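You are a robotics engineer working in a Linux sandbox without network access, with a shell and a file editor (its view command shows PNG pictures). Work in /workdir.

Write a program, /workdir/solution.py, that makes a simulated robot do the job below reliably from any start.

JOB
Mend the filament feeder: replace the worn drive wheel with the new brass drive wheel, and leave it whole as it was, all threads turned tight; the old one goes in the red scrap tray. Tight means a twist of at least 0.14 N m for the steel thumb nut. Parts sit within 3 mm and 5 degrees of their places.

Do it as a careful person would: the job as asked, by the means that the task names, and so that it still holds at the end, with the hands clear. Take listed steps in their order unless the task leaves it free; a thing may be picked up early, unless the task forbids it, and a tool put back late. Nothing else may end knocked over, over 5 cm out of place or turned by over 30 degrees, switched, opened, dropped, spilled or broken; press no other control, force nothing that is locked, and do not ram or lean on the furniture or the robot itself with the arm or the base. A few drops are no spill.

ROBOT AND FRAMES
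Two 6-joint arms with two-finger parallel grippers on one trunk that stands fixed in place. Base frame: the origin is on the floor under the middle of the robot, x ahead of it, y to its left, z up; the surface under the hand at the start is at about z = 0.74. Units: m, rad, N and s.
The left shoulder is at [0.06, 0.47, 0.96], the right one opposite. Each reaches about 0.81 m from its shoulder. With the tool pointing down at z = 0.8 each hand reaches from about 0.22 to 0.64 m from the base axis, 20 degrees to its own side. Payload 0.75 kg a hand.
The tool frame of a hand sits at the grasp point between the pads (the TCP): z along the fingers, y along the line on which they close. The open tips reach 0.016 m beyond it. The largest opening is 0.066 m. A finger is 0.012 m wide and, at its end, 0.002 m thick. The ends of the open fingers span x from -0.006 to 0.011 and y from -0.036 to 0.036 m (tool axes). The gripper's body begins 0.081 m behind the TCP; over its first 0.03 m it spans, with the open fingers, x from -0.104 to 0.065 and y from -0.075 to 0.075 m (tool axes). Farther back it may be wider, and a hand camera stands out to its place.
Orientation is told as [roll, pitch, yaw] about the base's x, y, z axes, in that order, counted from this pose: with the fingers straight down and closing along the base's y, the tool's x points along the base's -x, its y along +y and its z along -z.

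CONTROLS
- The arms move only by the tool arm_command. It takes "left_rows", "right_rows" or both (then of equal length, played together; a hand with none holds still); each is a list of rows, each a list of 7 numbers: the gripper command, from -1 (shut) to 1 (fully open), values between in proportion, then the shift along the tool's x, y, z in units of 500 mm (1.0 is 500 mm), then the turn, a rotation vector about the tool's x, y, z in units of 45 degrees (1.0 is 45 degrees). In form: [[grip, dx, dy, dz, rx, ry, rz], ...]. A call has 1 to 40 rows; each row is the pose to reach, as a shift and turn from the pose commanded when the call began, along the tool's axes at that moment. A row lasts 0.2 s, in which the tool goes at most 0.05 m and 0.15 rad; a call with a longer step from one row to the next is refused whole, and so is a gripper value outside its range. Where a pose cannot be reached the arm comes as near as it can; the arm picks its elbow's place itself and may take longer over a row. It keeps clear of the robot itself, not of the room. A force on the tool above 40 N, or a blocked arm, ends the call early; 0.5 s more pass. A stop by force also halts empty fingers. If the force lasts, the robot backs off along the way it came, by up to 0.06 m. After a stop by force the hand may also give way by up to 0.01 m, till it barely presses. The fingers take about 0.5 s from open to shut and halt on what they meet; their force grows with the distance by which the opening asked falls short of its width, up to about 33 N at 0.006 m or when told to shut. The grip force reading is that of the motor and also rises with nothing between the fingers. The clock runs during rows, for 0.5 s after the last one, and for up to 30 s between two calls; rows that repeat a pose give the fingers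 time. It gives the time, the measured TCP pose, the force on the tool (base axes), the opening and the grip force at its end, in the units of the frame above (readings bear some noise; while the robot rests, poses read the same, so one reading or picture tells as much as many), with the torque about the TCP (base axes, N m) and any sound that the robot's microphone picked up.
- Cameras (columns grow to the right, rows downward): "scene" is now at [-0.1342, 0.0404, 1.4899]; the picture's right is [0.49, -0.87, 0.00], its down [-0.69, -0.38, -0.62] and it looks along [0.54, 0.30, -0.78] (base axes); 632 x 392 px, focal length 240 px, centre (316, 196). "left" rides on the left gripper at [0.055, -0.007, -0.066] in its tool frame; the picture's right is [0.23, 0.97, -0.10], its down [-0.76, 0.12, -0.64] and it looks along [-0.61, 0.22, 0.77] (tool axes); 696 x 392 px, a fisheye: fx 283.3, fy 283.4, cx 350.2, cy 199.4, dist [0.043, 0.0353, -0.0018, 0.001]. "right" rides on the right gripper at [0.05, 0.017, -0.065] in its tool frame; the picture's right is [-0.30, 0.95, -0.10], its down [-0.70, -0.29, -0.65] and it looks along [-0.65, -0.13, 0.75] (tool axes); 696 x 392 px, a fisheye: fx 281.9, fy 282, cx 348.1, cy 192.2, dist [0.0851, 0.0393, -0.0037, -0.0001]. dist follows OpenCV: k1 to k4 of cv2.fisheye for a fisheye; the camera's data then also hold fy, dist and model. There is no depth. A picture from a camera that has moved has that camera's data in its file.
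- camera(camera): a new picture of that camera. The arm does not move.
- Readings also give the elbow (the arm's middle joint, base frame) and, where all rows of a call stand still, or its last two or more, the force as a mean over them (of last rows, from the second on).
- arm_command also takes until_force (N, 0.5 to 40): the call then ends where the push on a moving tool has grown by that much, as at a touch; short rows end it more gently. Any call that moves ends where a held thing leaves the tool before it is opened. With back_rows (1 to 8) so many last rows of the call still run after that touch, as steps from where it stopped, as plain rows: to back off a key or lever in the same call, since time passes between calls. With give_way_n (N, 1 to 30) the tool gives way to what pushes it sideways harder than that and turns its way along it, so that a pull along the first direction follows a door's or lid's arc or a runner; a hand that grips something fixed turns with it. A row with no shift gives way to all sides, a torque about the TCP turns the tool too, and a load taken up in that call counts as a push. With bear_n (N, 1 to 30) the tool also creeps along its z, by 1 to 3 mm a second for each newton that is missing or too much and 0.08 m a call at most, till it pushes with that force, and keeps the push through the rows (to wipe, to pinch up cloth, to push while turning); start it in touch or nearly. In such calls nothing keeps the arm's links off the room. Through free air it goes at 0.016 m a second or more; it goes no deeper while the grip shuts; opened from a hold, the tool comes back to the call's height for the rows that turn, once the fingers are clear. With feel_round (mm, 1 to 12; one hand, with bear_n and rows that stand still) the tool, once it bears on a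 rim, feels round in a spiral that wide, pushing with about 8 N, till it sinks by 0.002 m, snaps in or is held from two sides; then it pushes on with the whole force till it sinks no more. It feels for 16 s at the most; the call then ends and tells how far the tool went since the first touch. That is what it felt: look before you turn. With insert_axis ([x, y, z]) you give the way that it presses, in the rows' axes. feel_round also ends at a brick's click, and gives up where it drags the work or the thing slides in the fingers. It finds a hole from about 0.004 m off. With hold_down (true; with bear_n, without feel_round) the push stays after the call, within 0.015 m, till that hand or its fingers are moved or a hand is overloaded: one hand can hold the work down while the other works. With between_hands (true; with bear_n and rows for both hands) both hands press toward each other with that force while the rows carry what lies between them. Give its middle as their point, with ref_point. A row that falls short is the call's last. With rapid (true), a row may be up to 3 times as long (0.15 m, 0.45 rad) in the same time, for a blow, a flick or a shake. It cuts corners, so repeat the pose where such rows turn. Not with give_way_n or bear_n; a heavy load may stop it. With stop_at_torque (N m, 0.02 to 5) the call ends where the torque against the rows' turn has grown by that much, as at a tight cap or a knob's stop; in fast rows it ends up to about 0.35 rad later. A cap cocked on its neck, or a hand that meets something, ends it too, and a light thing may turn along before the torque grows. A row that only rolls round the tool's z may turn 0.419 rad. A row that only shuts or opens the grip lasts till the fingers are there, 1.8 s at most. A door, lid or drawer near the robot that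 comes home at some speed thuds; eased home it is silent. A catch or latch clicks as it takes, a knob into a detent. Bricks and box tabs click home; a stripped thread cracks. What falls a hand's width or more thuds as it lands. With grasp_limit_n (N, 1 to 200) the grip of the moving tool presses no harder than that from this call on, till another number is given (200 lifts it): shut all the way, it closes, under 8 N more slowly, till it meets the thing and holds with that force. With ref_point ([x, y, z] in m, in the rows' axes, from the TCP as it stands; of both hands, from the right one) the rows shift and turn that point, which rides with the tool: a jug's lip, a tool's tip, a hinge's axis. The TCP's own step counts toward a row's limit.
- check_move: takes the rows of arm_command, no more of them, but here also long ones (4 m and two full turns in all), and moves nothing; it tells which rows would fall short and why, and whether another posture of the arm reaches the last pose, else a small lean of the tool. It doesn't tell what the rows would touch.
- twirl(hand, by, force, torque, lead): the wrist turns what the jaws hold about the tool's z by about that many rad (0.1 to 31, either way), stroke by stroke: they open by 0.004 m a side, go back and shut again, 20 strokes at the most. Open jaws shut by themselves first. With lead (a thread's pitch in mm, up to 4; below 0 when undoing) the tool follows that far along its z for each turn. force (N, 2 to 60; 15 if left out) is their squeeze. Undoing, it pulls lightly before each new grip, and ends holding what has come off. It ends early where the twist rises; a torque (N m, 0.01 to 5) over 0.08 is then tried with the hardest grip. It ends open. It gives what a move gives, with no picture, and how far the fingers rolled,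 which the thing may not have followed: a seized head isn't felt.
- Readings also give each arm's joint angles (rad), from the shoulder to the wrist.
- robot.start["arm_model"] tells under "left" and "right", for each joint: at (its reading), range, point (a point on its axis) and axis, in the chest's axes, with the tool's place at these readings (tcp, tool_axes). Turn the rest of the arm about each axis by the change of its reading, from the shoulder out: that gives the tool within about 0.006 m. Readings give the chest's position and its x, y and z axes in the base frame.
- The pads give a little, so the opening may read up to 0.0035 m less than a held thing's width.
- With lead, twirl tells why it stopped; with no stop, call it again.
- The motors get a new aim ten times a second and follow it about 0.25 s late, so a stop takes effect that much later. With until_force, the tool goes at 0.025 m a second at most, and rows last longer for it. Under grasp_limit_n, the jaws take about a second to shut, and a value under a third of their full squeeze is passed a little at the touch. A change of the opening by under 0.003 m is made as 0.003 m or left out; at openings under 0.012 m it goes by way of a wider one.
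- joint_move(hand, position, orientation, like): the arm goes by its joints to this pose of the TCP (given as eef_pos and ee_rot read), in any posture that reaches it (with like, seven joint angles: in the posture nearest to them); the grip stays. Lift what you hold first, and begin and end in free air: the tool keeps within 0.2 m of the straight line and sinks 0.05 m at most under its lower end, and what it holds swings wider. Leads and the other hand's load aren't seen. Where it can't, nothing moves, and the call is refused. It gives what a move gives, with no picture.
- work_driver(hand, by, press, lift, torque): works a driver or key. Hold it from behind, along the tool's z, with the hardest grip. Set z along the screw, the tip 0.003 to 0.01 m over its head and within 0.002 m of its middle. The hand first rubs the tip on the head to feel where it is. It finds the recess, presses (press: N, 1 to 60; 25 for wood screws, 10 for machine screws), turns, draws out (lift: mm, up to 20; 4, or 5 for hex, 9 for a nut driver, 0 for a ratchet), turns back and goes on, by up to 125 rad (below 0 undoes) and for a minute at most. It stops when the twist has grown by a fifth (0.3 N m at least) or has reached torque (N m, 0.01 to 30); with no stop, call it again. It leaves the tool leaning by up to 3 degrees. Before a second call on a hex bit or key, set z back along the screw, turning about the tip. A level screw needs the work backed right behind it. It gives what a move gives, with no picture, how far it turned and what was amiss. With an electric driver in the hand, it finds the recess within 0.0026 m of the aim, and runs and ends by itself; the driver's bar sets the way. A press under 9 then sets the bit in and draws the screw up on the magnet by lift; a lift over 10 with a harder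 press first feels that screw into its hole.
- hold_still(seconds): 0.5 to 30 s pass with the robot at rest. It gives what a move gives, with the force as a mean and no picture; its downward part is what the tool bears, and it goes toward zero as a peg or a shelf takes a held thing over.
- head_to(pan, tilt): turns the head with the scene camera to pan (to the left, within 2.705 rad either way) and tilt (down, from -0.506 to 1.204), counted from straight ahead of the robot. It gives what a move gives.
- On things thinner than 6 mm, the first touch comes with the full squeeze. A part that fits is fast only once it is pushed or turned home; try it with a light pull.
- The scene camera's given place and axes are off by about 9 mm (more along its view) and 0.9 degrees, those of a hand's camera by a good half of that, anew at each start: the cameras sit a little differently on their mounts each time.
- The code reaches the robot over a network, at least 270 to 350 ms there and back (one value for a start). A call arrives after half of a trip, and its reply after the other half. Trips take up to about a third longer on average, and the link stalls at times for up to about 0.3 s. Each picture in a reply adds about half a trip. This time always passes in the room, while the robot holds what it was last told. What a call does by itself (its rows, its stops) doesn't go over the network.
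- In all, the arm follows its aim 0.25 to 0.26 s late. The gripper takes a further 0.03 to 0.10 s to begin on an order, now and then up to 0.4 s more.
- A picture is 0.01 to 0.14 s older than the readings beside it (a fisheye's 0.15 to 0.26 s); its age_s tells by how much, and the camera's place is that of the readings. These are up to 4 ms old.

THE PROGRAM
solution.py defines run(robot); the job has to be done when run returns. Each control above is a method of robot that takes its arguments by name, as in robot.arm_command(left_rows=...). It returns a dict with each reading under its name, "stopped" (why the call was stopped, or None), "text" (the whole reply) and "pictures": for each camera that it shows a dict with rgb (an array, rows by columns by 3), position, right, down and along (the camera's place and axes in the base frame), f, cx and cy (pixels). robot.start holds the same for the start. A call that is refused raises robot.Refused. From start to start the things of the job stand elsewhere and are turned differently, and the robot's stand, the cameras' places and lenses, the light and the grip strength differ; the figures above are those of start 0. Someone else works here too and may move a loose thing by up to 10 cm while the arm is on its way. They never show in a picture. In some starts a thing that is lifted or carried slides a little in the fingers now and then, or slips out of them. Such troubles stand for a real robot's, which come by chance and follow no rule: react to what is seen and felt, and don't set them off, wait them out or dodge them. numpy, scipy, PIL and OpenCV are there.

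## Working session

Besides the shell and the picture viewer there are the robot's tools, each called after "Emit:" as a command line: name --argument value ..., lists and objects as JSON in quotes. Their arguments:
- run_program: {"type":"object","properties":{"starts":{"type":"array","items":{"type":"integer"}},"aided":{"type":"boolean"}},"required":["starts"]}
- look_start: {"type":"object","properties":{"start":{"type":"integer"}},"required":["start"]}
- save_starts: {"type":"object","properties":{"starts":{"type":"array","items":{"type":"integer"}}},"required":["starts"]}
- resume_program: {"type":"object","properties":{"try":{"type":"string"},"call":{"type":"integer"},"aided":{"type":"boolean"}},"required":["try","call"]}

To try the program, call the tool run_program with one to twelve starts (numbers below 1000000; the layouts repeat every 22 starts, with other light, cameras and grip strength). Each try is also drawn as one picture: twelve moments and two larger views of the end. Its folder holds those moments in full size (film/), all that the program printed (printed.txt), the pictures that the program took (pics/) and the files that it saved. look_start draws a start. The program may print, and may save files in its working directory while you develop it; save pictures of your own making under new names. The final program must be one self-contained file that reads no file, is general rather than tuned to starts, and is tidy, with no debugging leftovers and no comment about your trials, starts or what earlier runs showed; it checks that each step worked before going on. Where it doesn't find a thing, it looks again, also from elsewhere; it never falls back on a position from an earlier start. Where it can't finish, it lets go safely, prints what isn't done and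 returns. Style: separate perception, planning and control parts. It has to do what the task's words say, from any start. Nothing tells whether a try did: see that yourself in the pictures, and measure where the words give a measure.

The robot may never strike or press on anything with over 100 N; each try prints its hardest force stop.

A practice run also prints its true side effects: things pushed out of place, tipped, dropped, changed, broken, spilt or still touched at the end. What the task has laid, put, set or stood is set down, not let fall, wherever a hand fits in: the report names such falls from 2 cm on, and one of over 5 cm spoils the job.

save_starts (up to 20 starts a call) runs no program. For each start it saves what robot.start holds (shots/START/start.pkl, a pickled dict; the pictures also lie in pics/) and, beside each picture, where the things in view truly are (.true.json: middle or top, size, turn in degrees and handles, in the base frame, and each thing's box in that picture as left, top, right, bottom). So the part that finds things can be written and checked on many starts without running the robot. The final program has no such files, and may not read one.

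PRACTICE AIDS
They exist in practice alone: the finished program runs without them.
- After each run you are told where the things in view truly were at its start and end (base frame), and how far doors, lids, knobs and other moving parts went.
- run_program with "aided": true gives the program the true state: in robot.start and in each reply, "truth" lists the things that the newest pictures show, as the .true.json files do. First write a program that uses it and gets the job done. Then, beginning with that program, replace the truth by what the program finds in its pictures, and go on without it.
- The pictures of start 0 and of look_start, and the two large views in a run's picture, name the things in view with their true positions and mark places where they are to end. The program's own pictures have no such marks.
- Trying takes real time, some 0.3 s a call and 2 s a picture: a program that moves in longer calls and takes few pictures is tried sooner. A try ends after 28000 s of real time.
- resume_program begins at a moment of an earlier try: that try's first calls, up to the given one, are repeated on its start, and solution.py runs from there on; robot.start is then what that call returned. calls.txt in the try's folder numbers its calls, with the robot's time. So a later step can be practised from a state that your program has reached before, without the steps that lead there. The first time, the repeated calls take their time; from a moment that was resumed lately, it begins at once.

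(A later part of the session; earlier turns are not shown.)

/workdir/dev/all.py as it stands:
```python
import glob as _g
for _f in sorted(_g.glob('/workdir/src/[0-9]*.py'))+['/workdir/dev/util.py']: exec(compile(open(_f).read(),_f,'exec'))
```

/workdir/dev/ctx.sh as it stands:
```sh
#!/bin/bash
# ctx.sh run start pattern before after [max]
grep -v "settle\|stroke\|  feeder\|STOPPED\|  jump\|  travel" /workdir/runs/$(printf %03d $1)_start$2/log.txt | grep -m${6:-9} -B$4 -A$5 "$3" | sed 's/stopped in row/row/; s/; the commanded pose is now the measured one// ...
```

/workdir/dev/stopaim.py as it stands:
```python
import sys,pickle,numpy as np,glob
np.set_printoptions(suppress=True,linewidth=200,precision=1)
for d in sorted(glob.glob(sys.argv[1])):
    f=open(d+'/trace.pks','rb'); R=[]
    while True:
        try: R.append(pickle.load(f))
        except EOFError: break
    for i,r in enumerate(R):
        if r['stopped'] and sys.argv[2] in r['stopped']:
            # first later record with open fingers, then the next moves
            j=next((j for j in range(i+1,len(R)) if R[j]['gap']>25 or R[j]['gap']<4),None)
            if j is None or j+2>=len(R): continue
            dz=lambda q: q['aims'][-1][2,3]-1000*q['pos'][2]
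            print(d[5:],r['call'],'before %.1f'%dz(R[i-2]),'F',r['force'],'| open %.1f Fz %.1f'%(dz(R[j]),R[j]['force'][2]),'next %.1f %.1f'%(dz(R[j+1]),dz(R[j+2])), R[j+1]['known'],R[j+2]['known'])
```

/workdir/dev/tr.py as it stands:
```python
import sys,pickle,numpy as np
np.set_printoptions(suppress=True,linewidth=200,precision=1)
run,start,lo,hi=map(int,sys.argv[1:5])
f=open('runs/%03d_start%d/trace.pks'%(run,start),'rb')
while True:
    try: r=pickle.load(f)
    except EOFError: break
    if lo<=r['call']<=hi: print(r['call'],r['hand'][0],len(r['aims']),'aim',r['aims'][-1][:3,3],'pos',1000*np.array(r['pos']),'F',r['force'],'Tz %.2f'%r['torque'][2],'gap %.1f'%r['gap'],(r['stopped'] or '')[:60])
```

```bash
cd /workdir && ls runs/02[2-4]*/trace.pks; python dev/stopaim.py 'runs/02[2-4]_*' 'torque grew' | head -20; python dev/stopaim.py 'runs/028_start10' 'torque grew'; python dev/tr.py 28 10 494 512 | cut -c1-140
```

```text
runs/022_start10/trace.pks
runs/022_start12/trace.pks
runs/022_start3/trace.pks
runs/023_start12/trace.pks
runs/024_start6/trace.pks
028_start10 496 before 15.9 F [-1.4  0.9  0.6] | open 12.5 Fz -3.0 next 2.2 17.4 False True
028_start10 658 before 19.4 F [ 3.9 -2.1  3.8] | open 10.4 Fz -1.9 next 3.1 16.7 False True
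494 l 2 aim [516.3 164.8 875. ] pos [511.9 167.2 859.1] F [-0.9  1.4  0.1] Tz 0.00 gap 18.5 
495 l 1 aim [513.2 165.9 863.2] pos [511.9 167.4 859.1] F [ 1.1 -0.1  4.8] Tz 0.00 gap 18.5 
496 l 13 aim [513.2 165.9 863.2] pos [511.4 167.2 858.9] F [-1.4  0.9  0.6] Tz -0.26 gap 18.5 stopped in row 3 (left hand): the torque grew 
497 l 3 aim [511.  167.3 859. ] pos [511.4 167.3 858.8] F [-3.9  2.9 -0.2] Tz 0.23 gap 18.5 
498 l 3 aim [511.  167.3 859. ] pos [511.4 167.2 858.8] F [ 2.3 -2.5  0.3] Tz 0.27 gap 18.5 
499 l 3 aim [511.  167.3 859. ] pos [511.4 167.2 858.7] F [ 3.  -3.4  0.8] Tz 0.31 gap 18.5 
500 l 3 aim [511.  167.3 859. ] pos [511.4 167.1 858.7] F [ 2.1 -2.1  2.4] Tz 0.29 gap 18.5 
501 l 3 aim [511.  167.4 859. ] pos [511.3 167.  858.7] F [ 1.4 -3.2  2.4] Tz 0.30 gap 18.5 
502 l 3 aim [510.9 167.4 859. ] pos [511.3 166.8 858.7] F [-1.  -1.3  3.6] Tz 0.28 gap 18.5 
503 l 3 aim [510.9 167.4 859. ] pos [511.  166.7 858.9] F [ 3.1 -3.1  5.9] Tz 0.32 gap 18.5 
504 l 3 aim [510.9 167.4 859. ] pos [510.8 166.6 858.9] F [ 2.6 -3.6  5.5] Tz 0.29 gap 18.5 
505 l 3 aim [510.9 167.4 859. ] pos [510.6 166.5 858.8] F [ 2.7 -3.2  5.3] Tz 0.33 gap 18.6 
506 l 3 aim [510.9 167.4 859. ] pos [510.4 166.1 858.5] F [ 1.1 -2.5  5.4] Tz 0.30 gap 18.6 
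507 l 3 aim [510.8 167.4 859. ] pos [510.2 166.  858.5] F [ 0.  -2.6  2.6] Tz 0.27 gap 18.6 
508 l 3 aim [510.8 167.4 859. ] pos [509.9 165.8 858.5] F [ 3.1 -3.5  4.5] Tz 0.32 gap 18.7 
509 l 2 aim [514.  162.5 874.5] pos [509.7 165.5 858.7] F [-2.1  2.  -8.7] Tz -0.14 gap 18.5 
510 l 2 aim [514.  162.5 874.5] pos [510.5 164.  862. ] F [ 1.3 -1.1 -3. ] Tz -0.05 gap 32.5 
511 l 6 aim [514.  161.2 899.9] pos [514.3 161.6 897.7] F [ 2.6 -0.9 -0.9] Tz -0.06 gap 32.5 
```

```bash
cd /workdir && grep -B32 -A14 "call 254" runs/029_start5/log.txt | tr -s ' ' | cut -c1-170 | head -56; python dev/tr.py 29 5 250 259 | cut -c1-150
```

```text
 gripped cover gap 48.9 [-0.1 -0.71 0.06]
 pull 8 5.4 [ 0.9 -1. -3. ] gap 48.9
 travel 1.2
 look 21 left call 228 t 519 true [362. 41. 777.] tilt 0
 hold [0.1 0. 2.8 5.5 3.4 2.2] [2.31 2.13 2.13 2.13 2.13 2.13] 
 settle 0 True [ 0.4 0.2 -4.3] [-5. -8. 4.]
 down [ 0.41 -0.37 -1.22] [-0.2 -0.2 3.5]
STEP lay_aside ['white gear'] call 232
 travel 0.6
 look 22 left call 235 t 535 true [570. 222. 827.] tilt 0
 feeder [ 0.01 -0.05 -0.59 1.8 -0.99 0.99] sup 1.00 n 204
 on seat white gear [0.12 0.14 0.18] sup 0.96 n 70 e 1.69 lean 0.05 roll 0.45
 settle 0 True [0.3 0.4 0. ] [ 2. -0. -1.]
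 settle 0 True [-0.8 0.3 0. ] [-0. 2. -1.]
 closing white gear [ 0.77 -0.33 -0.02] lean 0.05 roll 0.45 slack 35
 gripped white gear gap 33.6 [ 0.92 -0.28 0.21]
 pull 8 6.7 [ 0. 1.1 -2.5] gap 33.6
 travel 2.0
 look 23 left call 241 t 550 true [445. 456. 784.] tilt 0
 hold [-0.4 -0.1 0.3 4.7 6.5 0.2] [1.91 1.3 1.77 1.74 1.48 1.4 ] 
 settle 0 True [ 1.2 0.5 -6.5] [ 5. -8. -2.]
 down [-0.45 0.03 -1.75] [-1.7 -0.1 12.2]
STEP scrap ['worn drive wheel'] call 245
 travel 1.4
 look 24 left call 248 t 567 true [570. 222. 808.] tilt 0
 feeder [ 0.18 -0.6 -0.29 2.43 2.01 0.85] sup 0.98 n 169
 on seat worn drive wheel [0.1 0.14 0.68] sup 0.93 n 43 e 1.60 lean 0.05 roll 0.98
 settle 0 True [ 1.2 -0.3 0. ] [ 3. -3. -1.]
 settle 2 True [ 0. 0.8 -0.6] [ 5. -3. 2.]
 closing worn drive wheel [-0.01 -0.73 0.64] lean 0.05 roll 0.99 slack 32
 gripped worn drive wheel gap 12.6 [ 0.73 -0.72 0.4 ]
 pull 8 5.7 [-0.1 -0.5 -3.3] gap 12.6
 STOPPED stopped in row 15 (left hand): the force on the tool passed its limit at 45 N (the readings are from after the stop); the commanded pose is now the measured one 
MISHAP a move was stopped (stopped in row 15 (left hand): the force on the tool passed its limit at 45 N (the readings are from after the stop); the commanded pose is now
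 STOPPED stopped in row 9 (left hand): the force on the tool passed its limit at 48 N (the readings are from after the stop); the commanded pose is now the measured one c
STEP scrap ['worn drive wheel'] call 256
 jump left [-0. 0. -0. -0. -0. 0.]
 STOPPED stopped in row 5 (left hand): the force on the tool passed its limit at 50 N (the readings are from after the stop); the commanded pose is now the measured one c
MISHAP a move was stopped (stopped in row 5 (left hand): the force on the tool passed its limit at 50 N (the readings are from after the stop); the commanded pose is now 
 STOPPED stopped in row 8 (left hand): the force on the tool passed its limit at 48 N (the readings are from after the stop); the commanded pose is now the measured one c
STEP scrap ['worn drive wheel'] call 260
 jump left [-0. 0. -0. -0. -0. 0.]
 STOPPED stopped in row 4 (left hand): the force on the tool passed its limit at 51 N (the readings are from after the stop); the commanded pose is now the measured one c
MISHAP a move was stopped (stopped in row 4 (left hand): the force on the tool passed its limit at 51 N (the readings are from after the stop); the commanded pose is now 
 STOPPED stopped in row 9 (left hand): the force on the tool passed its limit at 45 N (the readings are from after the stop); the commanded pose is now the measured one c
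STEP scrap ['worn drive wheel'] call 264
 jump left [ 0. 0. -0. 0. -0. 0.]
 STOPPED stopped in row 6 (left hand): the force on the tool passed its limit at 44 N (the readings are from after the stop); the commanded pose is now the measured one c
250 l 4 aim [574.8 218.7 842.6] pos [571.5 220.6 825.8] F [ 4.6 -3.  -0.5] Tz 0.05 gap 29.7 
251 l 4 aim [574.4 218.7 842.4] pos [569.5 220.4 825.8] F [-2.9  0.4  0.1] Tz 0.05 gap 29.7 
252 l 2 aim [574.4 218.7 842.4] pos [570.4 220.3 825.6] F [ 6.5 -3.7  3.1] Tz 0.00 gap 12.6 
253 l 1 aim [577.8 216.9 860.6] pos [570.  220.7 831. ] F [-0.1 -0.5 -3.3] Tz -0.01 gap 12.6 
254 l 19 aim [573.4 219.  911.1] pos [570.1 220.7 847. ] F [ 3.1 -1.   0.8] Tz 0.04 gap 4.8 stopped in row 15 (left hand): the force on the tool passe
255 l 1 aim [574.3 218.8 863.7] pos [570.2 220.7 847. ] F [ 3.6 -1.1  1.9] Tz -0.03 gap 4.8 
256 l 12 aim [572.9 219.4 914.3] pos [570.3 220.6 847.1] F [ 3.8 -1.2  0.8] Tz 0.02 gap 4.8 stopped in row 9 (left hand): the force on the tool passed
258 l 15 aim [441.2 184.4 833.5] pos [569.7 220.6 846.8] F [-0.5  1.7 -4.8] Tz 0.19 gap 5.1 stopped in row 5 (left hand): the force on the tool passed
259 l 1 aim [574.5 218.6 863.8] pos [569.7 220.6 846.9] F [-0.8  1.3 -4.7] Tz 0.06 gap 4.8 
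```

View /workdir/runs/029_start5/film.png

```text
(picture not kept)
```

```bash
cd /workdir && dev/ctx.sh 29 4 'held thing left the tool.*call 464' 8 75 1 | cut -c1-200; dev/ctx.sh 29 4 'something is in the way' 6 12 1;  dev/ctx.sh 29 8 'MISHAP.*call 381' 6 6 1
```

```text
 look 48 left call 455 t 978 true [486. 219. 841.] tilt 0 true [412. 87. 741.] tilt 0
 on seat thumb nut [-0.42 0.05 1.59] sup 0.94 n 61 e 1.71 lean 0.00 roll -0.08
STEP install ['thumb nut'] call 455
 fetch loose tilt 0.00 lean 0.00
 look 49 left call 457 t 986 true [486. 219. 841.] tilt 0 true [412. 87. 741.] tilt 0
 cand *[414. 88. 734.] t0 s0.76/51 e1.73 | [414. 88. 734.] t0 s0.79/53 e1.64 | [414. 86. 748.] t180 s0.64/36 e1.33
 closing thumb nut [ 0.49 0.54 -0.27] lean 0.00 roll 1.25 slack 79
 gripped thumb nut gap 19.2 [ 0.27 0.7 -0.3 ]
MISHAP a move was stopped (row 6 the held thing left the tool) call 464
STEP install ['thumb nut'] call 466
 look 50 left call 470 t 1010 true [486. 219. 841.] tilt 0 true [266. 182. 741.] tilt 180
 maybe [[492.0, 241.0, 734.0], [461.0, 221.0, 787.0], [528.0, 102.0, 734.0]]
 look 51 left call 472 t 1019 true [486. 219. 841.] tilt 0 true [266. 182. 741.] tilt 180
 cand [509. 100. 797.] t90 s0.55/26 e0.91 | [469. 93. 744.] t90 s0.35/8 e0.69 | [511. 109. 791.] t47 s0.31/15 e0.68
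 look 52 left call 474 t 1028 true [486. 219. 841.] tilt 0 true [266. 182. 741.] tilt 180
 cand 
 look 53 left call 476 t 1032 true [486. 219. 841.] tilt 0 true [266. 182. 741.] tilt 180
 cand 
 look 54 scene call 478 t 1037 
 maybe [[499.0, 211.0, 734.0], [421.0, 185.0, 828.0], [272.0, 186.0, 734.0], [224.0, 336.0, 734.0], [522.0, 118.0, 734.0], [476.0, 111.0, 787.0], [529.0, -580.0, 734.0], 
 look 55 left call 480 t 1042 true [486. 219. 841.] tilt 0 true [266. 182. 741.] tilt 180
 cand 
 look 56 left call 483 t 1054 true [486. 219. 841.] tilt 0 true [266. 182. 741.] tilt 180
 cand [546. 197. 797.] t90 s0.36/12 e0.86 | [532. 196. 791.] t47 s0.29/14 e0.81 | [532. 206. 791.] t47 s0.29/10 e0.79
 look 57 left call 485 t 1064 true [486. 219. 841.] tilt 0 true [266. 182. 741.] tilt 180
 maybe [[491.0, 94.0, 734.0], [448.0, 123.0, 787.0], [488.0, 145.0, 739.0]]
 look 58 left call 487 t 1070 true [486. 219. 841.] tilt 0 true [266. 182. 741.] tilt 180
 cand [268. 180. 748.] t180 s0.95/21 e1.25 | [271. 177. 734.] t0 s0.84/26 e1.11 | [271. 185. 738.] t47 s0.67/10 e0.98
 look 59 right call 491 t 1084 true [486. 219. 841.] tilt 0 true [266. 182. 741.] tilt 180
 cand [508. 126. 791.] t47 s0.30/3 e0.61 | [504. 121. 787.] t0 s0.42/14 e0.55 | [504. 132. 796.] t47 s0.63/12 e0.51
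 look 60 left call 494 t 1095 true [486. 219. 841.] tilt 0 true [266. 182. 741.] tilt 180
 cand [528. 137. 738.] t47 s0.00/0 e0.00 | [527. 143. 748.] t180 s0.00/0 e0.00 | [527. 127. 744.] t90 s0.00/0 e0.00
 look 61 left call 496 t 1100 true [486. 219. 841.] tilt 0 true [266. 182. 741.] tilt 180
 maybe []
 look 62 left call 498 t 1105 true [486. 219. 841.] tilt 0 true [266. 182. 741.] tilt 180
 maybe []
 look 63 left call 500 t 1111 true [486. 219. 841.] tilt 0 true [266. 182. 741.] tilt 180
 maybe [[524.0, 188.0, 793.0]]
 look 64 left call 503 t 1126 true [486. 219. 841.] tilt 0 true [266. 182. 741.] tilt 180
 cand [536. 219. 837.] t90 s0.47/34 e1.19 | [549. 221. 831.] t47 s0.39/29 e1.12 | [551. 224. 837.] t90 s0.40/16 e0.98
 look 65 left call 505 t 1134 true [486. 219. 841.] tilt 0 true [266. 182. 741.] tilt 180
 maybe [[453.0, 171.0, 734.0]]
 look 66 left call 507 t 1140 true [486. 219. 841.] tilt 0 true [266. 182. 741.] tilt 180
 cand 
 look 67 left call 509 t 1144 true [486. 219. 841.] tilt 0 true [266. 182. 741.] tilt 180
 maybe [[544.0, 215.0, 734.0]]
 look 68 left call 511 t 1151 true [486. 219. 841.] tilt 0 true [266. 182. 741.] tilt 180
 cand [521. 109. 748.] t180 s0.55/6 e0.43 | [521. 113. 734.] t0 s0.50/6 e0.41 | [519. 117. 738.] t47 s0.30/3 e0.25
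 look 69 scene call 514 t 1158 
 maybe [[573.0, -562.0, 734.0], [266.0, 188.0, 734.0], [594.0, 116.0, 734.0], [520.0, 246.0, 734.0], [474.0, 232.0, 787.0], [445.0, 241.0, 734.0], [441.0, 239.0, 739.0], 
 look 70 left call 516 t 1165 true [486. 219. 841.] tilt 0 true [266. 182. 741.] tilt 180
 cand 
 look 71 left call 518 t 1167 true [486. 219. 841.] tilt 0 true [266. 182. 741.] tilt 180
 cand [438. 235. 738.] t47 s0.29/11 e0.40 | [447. 227. 738.] t47 s0.33/10 e0.40 | [444. 224. 743.] t47 s0.33/10 e0.39
 look 72 left call 520 t 1171 true [486. 219. 841.] tilt 0 true [266. 182. 741.] tilt 180
 cand [539. 203. 748.] t180 s0.00/0 e0.00 | [536. 210. 738.] t47 s0.00/0 e0.00 | [536. 204. 734.] t0 s0.00/0 e0.00
 look 73 scene call 523 t 1175 
 maybe [[224.0, 128.0, 734.0], [278.0, 183.0, 734.0], [540.0, 116.0, 734.0], [536.0, -560.0, 734.0], [445.0, 210.0, 832.0], [485.0, 227.0, 787.0], [223.0, 71.0, 734.0], [
 look 74 left call 525 t 1186 true [486. 219. 841.] tilt 0 true [266. 182. 741.] tilt 180
 cand [519. 112. 738.] t47 s0.31/10 e0.81 | [519. 98. 744.] t90 s0.35/7 e0.78 | [520. 107. 734.] t0 s0.29/10 e0.69
 look 75 left call 527 t 1196 true [486. 219. 841.] tilt 0 true [266. 182. 741.] tilt 180
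 cand [265. 183. 748.] t180 s0.96/49 e1.82 | [265. 183. 734.] t0 s0.62/36 e1.50 | [272. 179. 744.] t90 s0.57/32 e1.23
 fetch loose tilt 3.14 lean 0.70
 look 76 left call 530 t 1202 true [486. 219. 841.] tilt 0 true [266. 182. 741.] tilt 180
 cand *[266. 180. 748.] t180 s0.85/46 e1.89 | [267. 180. 748.] t180 s0.80/43 e1.72 | [267. 180. 734.] t0 s0.62/30 e1.54
 closing thumb nut [-0.03 -0.33 -1.41] lean 0.70 roll 0.04 slack 105
 gripped thumb nut gap 19.4 [-0.68 0.67 -0.55]
 look 77 left call 541 t 1227 true [486. 219. 841.] tilt 0 true [397. 150. 780.] tilt 100
 hold [ -0.1 -0.1 0.3 1.5 -14.5 1.6] [1.79 1.61 1.62 1.63 1.62 1.28] 
 down [ 1.02 -0.8 -0.08] [-3.3 3.3 4. ]
 fetch loose tilt 1.57 lean 0.70
 look 78 left call 547 t 1241 true [486. 219. 841.] tilt 0 true [395. 144. 744.] tilt 90
 cand [401. 145. 748.] t180 s0.69/38 e1.19 | [395. 143. 738.] t47 s0.46/26 e1.08 | [405. 139. 744.] t90 s0.51/34 e1.04
 look 79 left call 550 t 1247 true [486. 219. 841.] tilt 0 true [395. 144. 744.] tilt 90
 maybe [[399.0, 143.0, 734.0], [791.0, -501.0, 734.0]]
 look 80 left call 552 t 1251 true [486. 219. 841.] tilt 0 true [395. 144. 744.] tilt 90
 cand [391. 147. 744.] t90 s0.63/19 e1.16 | [402. 143. 748.] t180 s0.51/25 e1.15 | [391. 144. 738.] t47 s0.49/28 e1.12
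 look 81 right call 555 t 1262 true [486. 219. 841.] tilt 0 true [395. 144. 744.] tilt 90
 cand 
 look 82 scene call 558 t 1268 
 maybe [[497.0, 214.0, 734.0], [446.0, 197.0, 796.0], [526.0, -572.0, 734.0], [523.0, 117.0, 734.0], [478.0, 109.0, 787.0], [218.0, 239.0, 734.0], [220.0, 202.0, 734.0], 
 look 83 left call 560 t 1276 true [486. 219. 841.] tilt 0 true [395. 144. 744.] tilt 90
 cand [471. 259. 744.] t90 s0.00/0 e0.30 | [483. 249. 744.] t90 s0.00/0 e0.23 | [477. 253. 738.] t47 s0.00/0 e0.16
 look 84 left call 562 t 1278 true [486. 219. 841.] tilt 0 true [395. 144. 744.] tilt 90
 gripped worn drive wheel gap 12.7 [ 0.39 0.17 -0.54]
 pull 8 6.5 [ 0.4 0.2 -3.4] gap 12.7
 fetch hand tilt 0.00 lean 0.00
 look 25 left call 208 t 482 true [332. -55. 781.] tilt 1
 hold [ 0.8 -0.3 1. -10.5 -26.1 -0.3] [2.01 1.53 1.45 1.94 1.41 1.11] 
 down [ 3.73 -5.32 14.01] [ 5. -10.3 -1.7]
MISHAP something is in the way of the worn drive wheel call 210
STEP scrap ['worn drive wheel'] call 212
 fetch hand tilt 0.00 lean 0.00
 look 26 left call 214 t 501 true [284. 26. 774.] tilt 1
 hold [ -0.5 0.1 0.5 -4.8 -10.1 -0.2] [2.11 1.61 1.7 1.93 1.95 1.23] 
 down [ 1.48 -1.06 0.65] [-2.5 5.4 5.4]
 fetch loose tilt 0.00 lean 0.00
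 look 27 right call 221 t 520 
 view [(0.93, 158), (0.93, 158)]
 site right k 0.988 [ 488.9 171.6 733.9 -150.7] b [ 1. -0. -0. 11. -0. -23.] M [-3.3 0.7 6.7 -0.5 0.1 -1.1] res [ 0. -0. -0.1 0.1 -0. 0. ] sup 0.93
 look 28 right call 223 t 524 
 view [(0.97, 181), (0.97, 181)]
 site right k 0.988 [ 488.9 171.6 733.9 -150.7] b [ 2. -1. -0. 11. -1. -24.] M [-3.4 0.7 6.7 0.3 0.4 -0.9] res [-0. 0. -0.1 0.1 0.4 -0.1] sup 0.97
 twist [0.09 0.1 0.16] -0.407 [ 1.3 -0.2 0. ]
 twist [ 0.07 -0.02 0.14] -0.377 [-1. -0.2 0. ]
 twist [ 0.09 -0.04 0.12] -0.342 [-0.3 0.7 0.2]
 twist [0.15 0.19 0.15] -0.309 [0.5 0.1 0.5]
 twist [ 0.06 -0.03 0.07] -0.274 [-3.1 1.4 0.5]
 tighten 0.19 gap 18.9
MISHAP a move was stopped (row 1 the held thing left the tool) call 381
STEP install ['thumb nut'] call 384
 look 43 left call 388 t 838 true [504. 244. 849.] tilt 0 true [412. 264. 752.] tilt 0
 on seat thumb nut [-0.6 -0.17 0.15] sup 0.83 n 52 e 1.65 lean 0.00 roll -0.02
 straddle pitch 0.00 slack 95
 back [-0.56 -0.4 0.2 ] [-0.8 -0.3 -0.3]
 back [-0.6 -1.49 -0.15] [ 2.9 -1.6 0.3]
```

```bash
cd /workdir && cat src/50_bench.py
```

```text
# ======================================================================================
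# Planning: what is where, what an arm reaches, how a hand takes a part and gets to it.
# ======================================================================================

class Part:
    """A part with its seat on the feeder. Its place is "feeder", "loose", "hand" or "lost".

    On the feeder it stands by its rise above its seat. Else its pose is where it lies or last lay.
    """

    def __init__(self, kind, pin, height, place="feeder"):
        self.kind, self.seat, self.place = kind, np.array([pin, 0.0, height]), place
        self.rise, self.pose, self.fell = 0.0, None, False

    @property
    def tilt(self):
        tilt = 0.0 if self.pose is None else tilt_of(self.pose)
        return min(self.kind.tilts, key=lambda rest: abs(rest - tilt))


class Bench:
    """What is known of the things on the table."""

    def __init__(self):
        self.site = self.tray = self.leaflet = self.room = None
        self.knob, self.cover, self.gear = Part(KNOB, 0, 102), Part(COVER, 0, 93), Part(GEAR, 0, 76)
        self.nuts = [Part(NUT, -STUD, 101), Part(NUT, STUD, 101)]
        self.worn, self.new = Part(WORN_WHEEL, 0, 54), Part(NEW_WHEEL, 0, 54, "lost")
        self.parts = [self.knob, *self.nuts, self.cover, self.gear, self.worn, self.new]
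        self.taken_spots = []

    @property
    def scale(self):
        return self.site.scale if self.site else USUAL_SCALE

    @property
    def table(self):
        return self.site.pose[2, 3] if self.site else USUAL_TABLE

    def solids_of(self, part):
        return scaled(part.kind.solids, self.scale)

    def seat_of(self, part):
        return self.site.pose @ pose_of(self.scale * part.seat)

    def loose_parts(self, without=None):
        return [part for part in self.parts if part.place == "loose" and part is not without]

    def feeder_solids(self, without=None):
        solids = scaled(FRAME, self.scale)
        for part in self.parts:
            if part.place == "feeder" and part is not without:
                solids += scaled(part.kind.solids, self.scale, part.seat + part.rise / self.scale * UP,
                                 traced=part.seat[2] >= self.cover.seat[2])
        return solids

    def things(self, without=None):
        """Everything on the table, as pairs of solids and pose."""
        things = [(self.solids_of(part), part.pose) for part in self.loose_parts(without)]
        things += [(self.feeder_solids(without), self.site.pose)] if self.site else []
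        things += [(self.tray.solids, self.tray.pose)] if self.tray else []
        return things + ([self.leaflet] if self.leaflet else [])

    def free_spots(self, part):
        """Places on the bare table with room for the part and the fingers.

        The best come first: near the feeder, but far enough from things and from the table's front
        edge for a part that rolls away.
        """
        places, room = WORK_AREA.points(self.table)[::4, ::4], self.room[::4, ::4]
        front = places[room > 12, 0].min()
        costs = (level_distance(places, self.site.pose[:3, 3]) - 1.5 * np.minimum(room, 120)
                 + 2 * np.maximum(front + 170 - places[..., 0], 0))
        others = [(other.pose[:3, 3], other.kind.radius) for other in self.loose_parts(part)]
        others += [(self.tray.pose[:3, 3], 55)] if self.tray else []
        free = room > part.kind.radius + 38
        for middle, radius in others + self.taken_spots:
            free &= level_distance(places, middle) > radius + part.kind.radius + 45
        return places[free][np.argsort(costs[free])]


class Room:
    """Tells how much room a hand has among things, beyond a margin that grows away from its fingertips."""

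    def __init__(self, things, table, points):
        self.things, self.table, self.points = things, table, points
        self.margins = 1.0 + np.minimum(0.07 * np.maximum(FINGERTIP - points[:, 2], 0), 7.0)

    def at(self, tool):
        """The room to the things, and the room to the table."""
        points, least = transform(tool, self.points), 40.0
        for solids, pose in self.things:
            local = transform(inverse(pose), points)
            for solid in solids:
                near = ((local - solid.middle) ** 2).sum(1) < (solid.radius + least + 8) ** 2
                if near.any():
                    least = min(least, (solid.distances(local[near]) - self.margins[near]).min())
        return least, (points[:, 2] - self.table - self.margins).min()


class Chain:
    """The kinematics of one arm."""

    def __init__(self, start, hand):
        model = start["arm_model"][hand]
        chest = pose_of(1000 * np.array(start["chest position"]), np.array(start["chest axes"]).T)
        self.used = [i for i, axis in enumerate(model["axis"]) if np.linalg.norm(axis) > 0.5]
        self.zero = np.array(model["at"])[self.used]
        self.limits = np.array(model["range"])[self.used]
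        self.points = transform(chest, 1000 * np.array(model["point"])[self.used])
        self.axes = unit(np.array(model["axis"])[self.used] @ chest[:3, :3].T)
        self.tool = chest @ pose_of(1000 * np.array(model["tcp"]),
                                    Rotation.from_matrix(np.array(model["tool_axes"]).T).as_matrix())
        self.shoulder = self.points[1]
        self.span = np.linalg.norm(self.points[2] - self.shoulder) + np.linalg.norm(self.points[4] - self.points[2])
        self.wrist = transform(inverse(self.tool), self.points[4])
        self.roll_sense = np.sign(self.axes[5] @ self.tool[:3, 2])

    def forward(self, joints):
        """The tool's pose and its Jacobian."""
        turn, shift, axes, points = np.eye(3), np.zeros(3), [], []
        for axis, point, angle in zip(self.axes, self.points, joints - self.zero):
            axes.append(turn @ axis)
            points.append(turn @ point + shift)
            turn = turn @ rotation(axis * angle)
            shift = points[-1] - turn @ point
        pose = pose_of(shift, turn) @ self.tool
        return pose, np.vstack([np.cross(axes, pose[:3, 3] - np.array(points)).T, np.array(axes).T])

    def rough(self, pose):
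        """Joint angles not far from a pose, with the elbow up and the wrist not turned over."""
        bearing = heading_of(transform(pose, self.wrist) - self.shoulder)
        twist = wrapped(heading_of(pose[:3, 1]) - np.pi / 2 - bearing)
        return np.array([bearing * np.sign(self.axes[0, 2]), 0.4, 1.1, 0.0, 1.6, -twist * self.roll_sense])

    def solve(self, pose, joints):
        """The joint angles, in the posture of the given ones, that come nearest to the pose."""
        scale = np.array([1, 1, 1, 200, 200, 200.0])
        for _ in range(40):
            now, jacobian = self.forward(joints)
            rows, error = jacobian * scale[:, None], pose_gap(now, pose) * scale
            step = np.linalg.solve(rows.T @ rows + 4.0 * np.eye(6), rows.T @ error)
            joints = np.clip(joints + step * min(1, 0.3 / max(np.abs(step).max(), 1e-9)), *self.limits.T)
            if np.abs(step).max() < 1e-5:
                break
        return joints


PAD = np.array([1.5, 0.0, FINGERTIP - 4])
PITCHES = (0.0, 0.05, -0.05, 0.1, -0.1, 0.15, -0.15, 0.22, -0.22, 0.3, -0.3, 0.4, -0.4, 0.5, -0.5, 0.6, -0.6, 0.7, -0.7)
HEADINGS = np.arange(-12, 12) * np.pi / 12


def tool_axes(heading, pitch=0.0):
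    """The fingers close level, across the heading, and point down and by the pitch ahead."""
    return rotation(heading * UP) @ rotation((0, -pitch, 0)) @ TOOL_DOWN


def leaned_into_reach(arm, pose, pivot, spare=0.0):
    """The pose, leaned about a point toward the shoulder as far as the arm needs to reach it."""
    axis = unit(np.cross(UP, arm.shoulder - pivot))
    for lean in np.arange(0, 1.0, 0.005):
        if arm.slack(turned(pose, lean * axis, pivot)) >= spare:
            return turned(pose, lean * axis, pivot)
    return None


def viewpoint(arm, target, heading, back, height):
    """A pose of the tool above a target and back from it, leaned as far as need be, or None."""
    pose = pose_of(target - back * direction(heading) + height * UP, tool_axes(heading))
    pose = leaned_into_reach(arm, pose, target, 4.0)
    return pose if pose is not None and arm.reaches(pose) else None


def holds_for(kind, scale, tilt=0.0, pitches=PITCHES):
    """The ways to hold a part that rests at a tilt, each as the part's pose in the tool frame."""
    rest, holds = kind.resting(tilt, scale), []
    waist, hem = (kind.waist, kind.hem) if tilt < 0.1 else (7.0, 1.0)
    for pitch in pitches:
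        for roll in (0.0,) if kind.spins_freely(tilt) and -pitch in pitches else (0.0, np.pi):
            axes, pad = tool_axes(0.0, pitch) @ rotation(roll * UP), transform(rest, scale * waist * UP)
            pad[2] = max(pad[2], scale * hem + max(-axes[2] @ ((x, 0, FINGERTIP) - PAD) for x in (-2, 8)))
            holds.append(inverse(pose_of(pad - axes @ PAD, axes)) @ rest)
    return holds


def awkward_holds(kind, scale, tilt):
    """Holds for a part that is hard to get at: the hand leans farther, and also a little toward one finger."""
    holds, side = holds_for(kind, scale, tilt, tuple(np.arange(-9, 10) / 10)), 4.2 / kind.widths[0]
    up = inverse(kind.resting(tilt, scale))[:3, 2]
    return holds + [turned(hold @ pose_of(-2.5 * up), (lean, 0, 0), PAD) for hold in holds for lean in (side, -side)]


def opening_for(kind, scale):
    return min(WIDEST, scale * max(kind.widths) + 12)


class Grasp:
    """A pose of the tool, the part's pose in the tool frame, and how awkward that is."""

    def __init__(self, tool, hold, cost):
        self.tool, self.hold, self.cost = tool, hold, cost


def best_grasp(arm, room, pose, holds, spins, lift):
    """The easiest of the holds on a part at a pose, spun about the vertical and lifted from there, or None.

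    An upright hand is best, but so is a bent elbow: stretched out, the arm is less precise.
    """
    options, best = [], None
    for hold in holds:
        for spin in spins:
            tool = turned(pose @ inverse(hold), spin * UP, pose[:3, 3])
            askew = abs(hold[1, 2])
            slack, roll = min(arm.slack(tool), arm.slack(raised(tool, lift))), abs(arm.chain.rough(tool)[5])
            cost = 25 * (angle_between(tool[:3, 2], -UP) + askew) + 0.5 * roll ** 2 + 0.005 * max(0.0, 45 - slack) ** 2
            if slack >= 0 and roll < 2.8:
                options.append(Grasp(tool, hold, cost))
    for grasp in sorted(options, key=lambda option: option.cost):
        if best and grasp.cost >= best.cost:
            break
        beside, below = room.at(raised(grasp.tool, 3))
        if beside >= -0.3 and below >= -2.0:
            beside = min([beside] + [room.at(raised(grasp.tool, height))[0] for height in (lift / 2, lift)])
            grasp.cost += 0.08 * max(0.0, 10 - beside) ** 2
            if beside >= -0.3 and (best is None or grasp.cost < best.cost) and arm.reaches(grasp.tool):
                best = grasp
    return best


class Swing:
    """How a hand turns a nut: it swings about the vertical through the nut's middle, by a span either way."""

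    GRIP = np.array([0.0, 0.0, FINGERTIP - 5])

    def __init__(self, middle, heading, pitch):
        self.middle, self.heading, self.pitch = middle, heading, pitch
        self.span = 0.9 if pitch else 2.7

    def at(self, angle, rise=0.0):
        axes = tool_axes(self.heading + angle, self.pitch)
        return pose_of(self.middle + rise * UP - axes @ self.GRIP, axes)


def best_swing(arm, room, middle):
    """A roll of the upright hand where the arm reaches well, else a short swing of the leaning hand."""
    for pitch in (0.0, 0.15, 0.22, 0.3, 0.38, 0.46, 0.54):
        swing = Swing(middle, heading_of(middle - arm.shoulder), pitch)
        poses = [swing.at(angle, 5.0) for angle in np.linspace(-swing.span, swing.span, 7)]
        if all(arm.slack(pose) > 17 and room.at(pose)[0] > 0 for pose in poses):
            return swing
    return None


def joint_leg(arm, first, last):
    """Joint angles, one set to a row, for a move that starts and ends gently."""
    reach = np.linalg.norm(arm.pose_at(first)[:3, 3] - arm.pose_at(last)[:3, 3])
    count = int(max(reach / 26, np.abs(last - first).max() / 0.085, np.sqrt(reach) / 3)) + 1
    return [first + (last - first) * np.sin(np.pi / 2 * (row + 1) / count) ** 2 for row in range(count)]


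def route(arm, room, goal):
    """The lowest way to a pose that keeps clear of things, as joint angles."""
    start, last = arm.pose, arm.joints_for(goal)
    ends = [(end[:3, 3], np.array(room.at(end)) - 1.5) for end in (start, goal)]

    def spare_at(pose):
        wanted = np.min([least + 0.4 * np.linalg.norm(pose[:3, 3] - end) for end, least in ends] + [(14, 30)], 0)
        return (room.at(pose) - wanted).min()

    best, low = (-np.inf, None), min(start[2, 3], goal[2, 3])
    for level in np.arange(low, room.table + 300, 20.0).tolist() or [low]:
        stops = [arm.joints]
        for end in (start, goal):
            if level > end[2, 3] + 3:
                top = raised(end, level - end[2, 3])
                leaned = leaned_into_reach(arm, top, transform(top, PAD))
                stops.append(arm.joints_for(top if leaned is None else leaned))
        path = [joints for first, second in zip(stops, stops[1:] + [last]) for joints in joint_leg(arm, first, second)]
        spare = min(spare_at(arm.pose_at(joints)) for joints in path)
        if spare > best[0] + 1:
            best = (spare, path)
        if spare >= 0:
            return path
    return best[1]
```

```bash
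cd /workdir && dev/ctx.sh 29 4 'no free place for the thumb nut call 597' 24 3 1 | cut -c1-200; python dev/show.py 29 4 78 80 58; cat dev/show.py
```

```text
 cand [390. 144. 744.] t90 s1.00/19 e1.47 | [394. 148. 738.] t47 s0.68/26 e1.13 | [405. 147. 744.] t90 s0.70/14 e1.11
 fetch loose tilt 1.57 lean 0.70
 look 86 left call 567 t 1289 true [486. 219. 841.] tilt 0 true [395. 144. 744.] tilt 90
 cand *[388. 144. 744.] t90 s0.90/38 e1.66 | [399. 139. 738.] t47 s0.61/42 e1.14 | [394. 144. 738.] t47 s0.51/29 e1.12
 closing thumb nut [-0.37 0.71 -0.12] lean 0.22 roll -1.03 slack 164
 gripped thumb nut gap 19.2 [-0.63 0.55 -0.2 ]
 fetch hand tilt 1.57 lean 0.70
 look 87 left call 575 t 1310 true [486. 219. 841.] tilt 0 true [383. 99. 775.] tilt 90
 hold [ 0.1 -0.1 -0. 0. -4. -1.6] [1.52 0.9 1.37 1.39 1.34 1.19] 
 down [ 0.84 0.28 -0.11] [-5.2 5.8 5.4]
 fetch loose tilt 1.57 lean 0.70
 look 88 left call 581 t 1324 true [486. 219. 841.] tilt 0 true [383. 97. 744.] tilt 90
 cand *[387. 103. 744.] t90 s0.76/39 e1.51 | [387. 103. 744.] t90 s0.76/39 e1.39 | [384. 95. 748.] t180 s0.63/33 e1.22
 closing thumb nut [ 0.59 -0.49 -0.28] lean 0.70 roll 0.83 slack 45
 gripped thumb nut gap 19.4 [0.09 0.23 0.18]
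 look 89 left call 586 t 1340 true [486. 219. 841.] tilt 0 true [397. 149. 775.] tilt 10
 hold [ 0.5 -0.3 0.4 2.3 5.9 -2.8] [1.25 0.7 1.07 1.11 1.01 0.99] 
 down [ 2.63 -1.56 -0.23] [-3.9 3. 5.6]
 fetch loose tilt 0.00 lean 0.00
 look 90 left call 593 t 1361 true [486. 219. 841.] tilt 0 true [397. 149. 741.] tilt 0
 cand *[396. 152. 735.] t10 s0.83/52 e1.86 | [397. 150. 734.] t0 s0.87/40 e1.78 | [397. 150. 748.] t180 s0.80/43 e1.71
 closing thumb nut [ 0.37 -0.41 0.52] lean 0.70 roll -0.48 slack 262
 gripped thumb nut gap 19.4 [ 0.53 0.47 -0.05]
 fetch hand tilt 0.00 lean 0.00
MISHAP there is no free place for the thumb nut call 597
STEP install ['thumb nut'] call 599
 fetch hand tilt 0.00 lean 0.00
MISHAP there is no free place for the thumb nut call 599
78 thumb nut [(array([486.14, 218.63, 841.06]), 0), (array([394.72, 144.15, 744.06]), 90)] [394.84 150.74 789.64]
80 thumb nut [(array([486.14, 218.63, 841.06]), 0), (array([394.72, 144.15, 744.06]), 90)] [399.09 143.16 804.23]
58 thumb nut [(array([486.14, 218.63, 841.06]), 0), (array([265.93, 181.89, 741.06]), 180)] [482.96  81.09 854.35]
exec(open('dev/all.py').read())
run,start=int(sys.argv[1]),int(sys.argv[2]); ims=[]
for n in sys.argv[3:]:
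    r=rec(run,start,int(n)); v=r.view()
    ims.append(overlay(v,[],1,flip=r.side!='scene'))
    print(n,r.part and r.part.kind.name,r.part and r.truth and r.true(r.part), r.side!='scene' and r.tool[:3,3])
sheet(ims,2,labels=sys.argv[3:])
```

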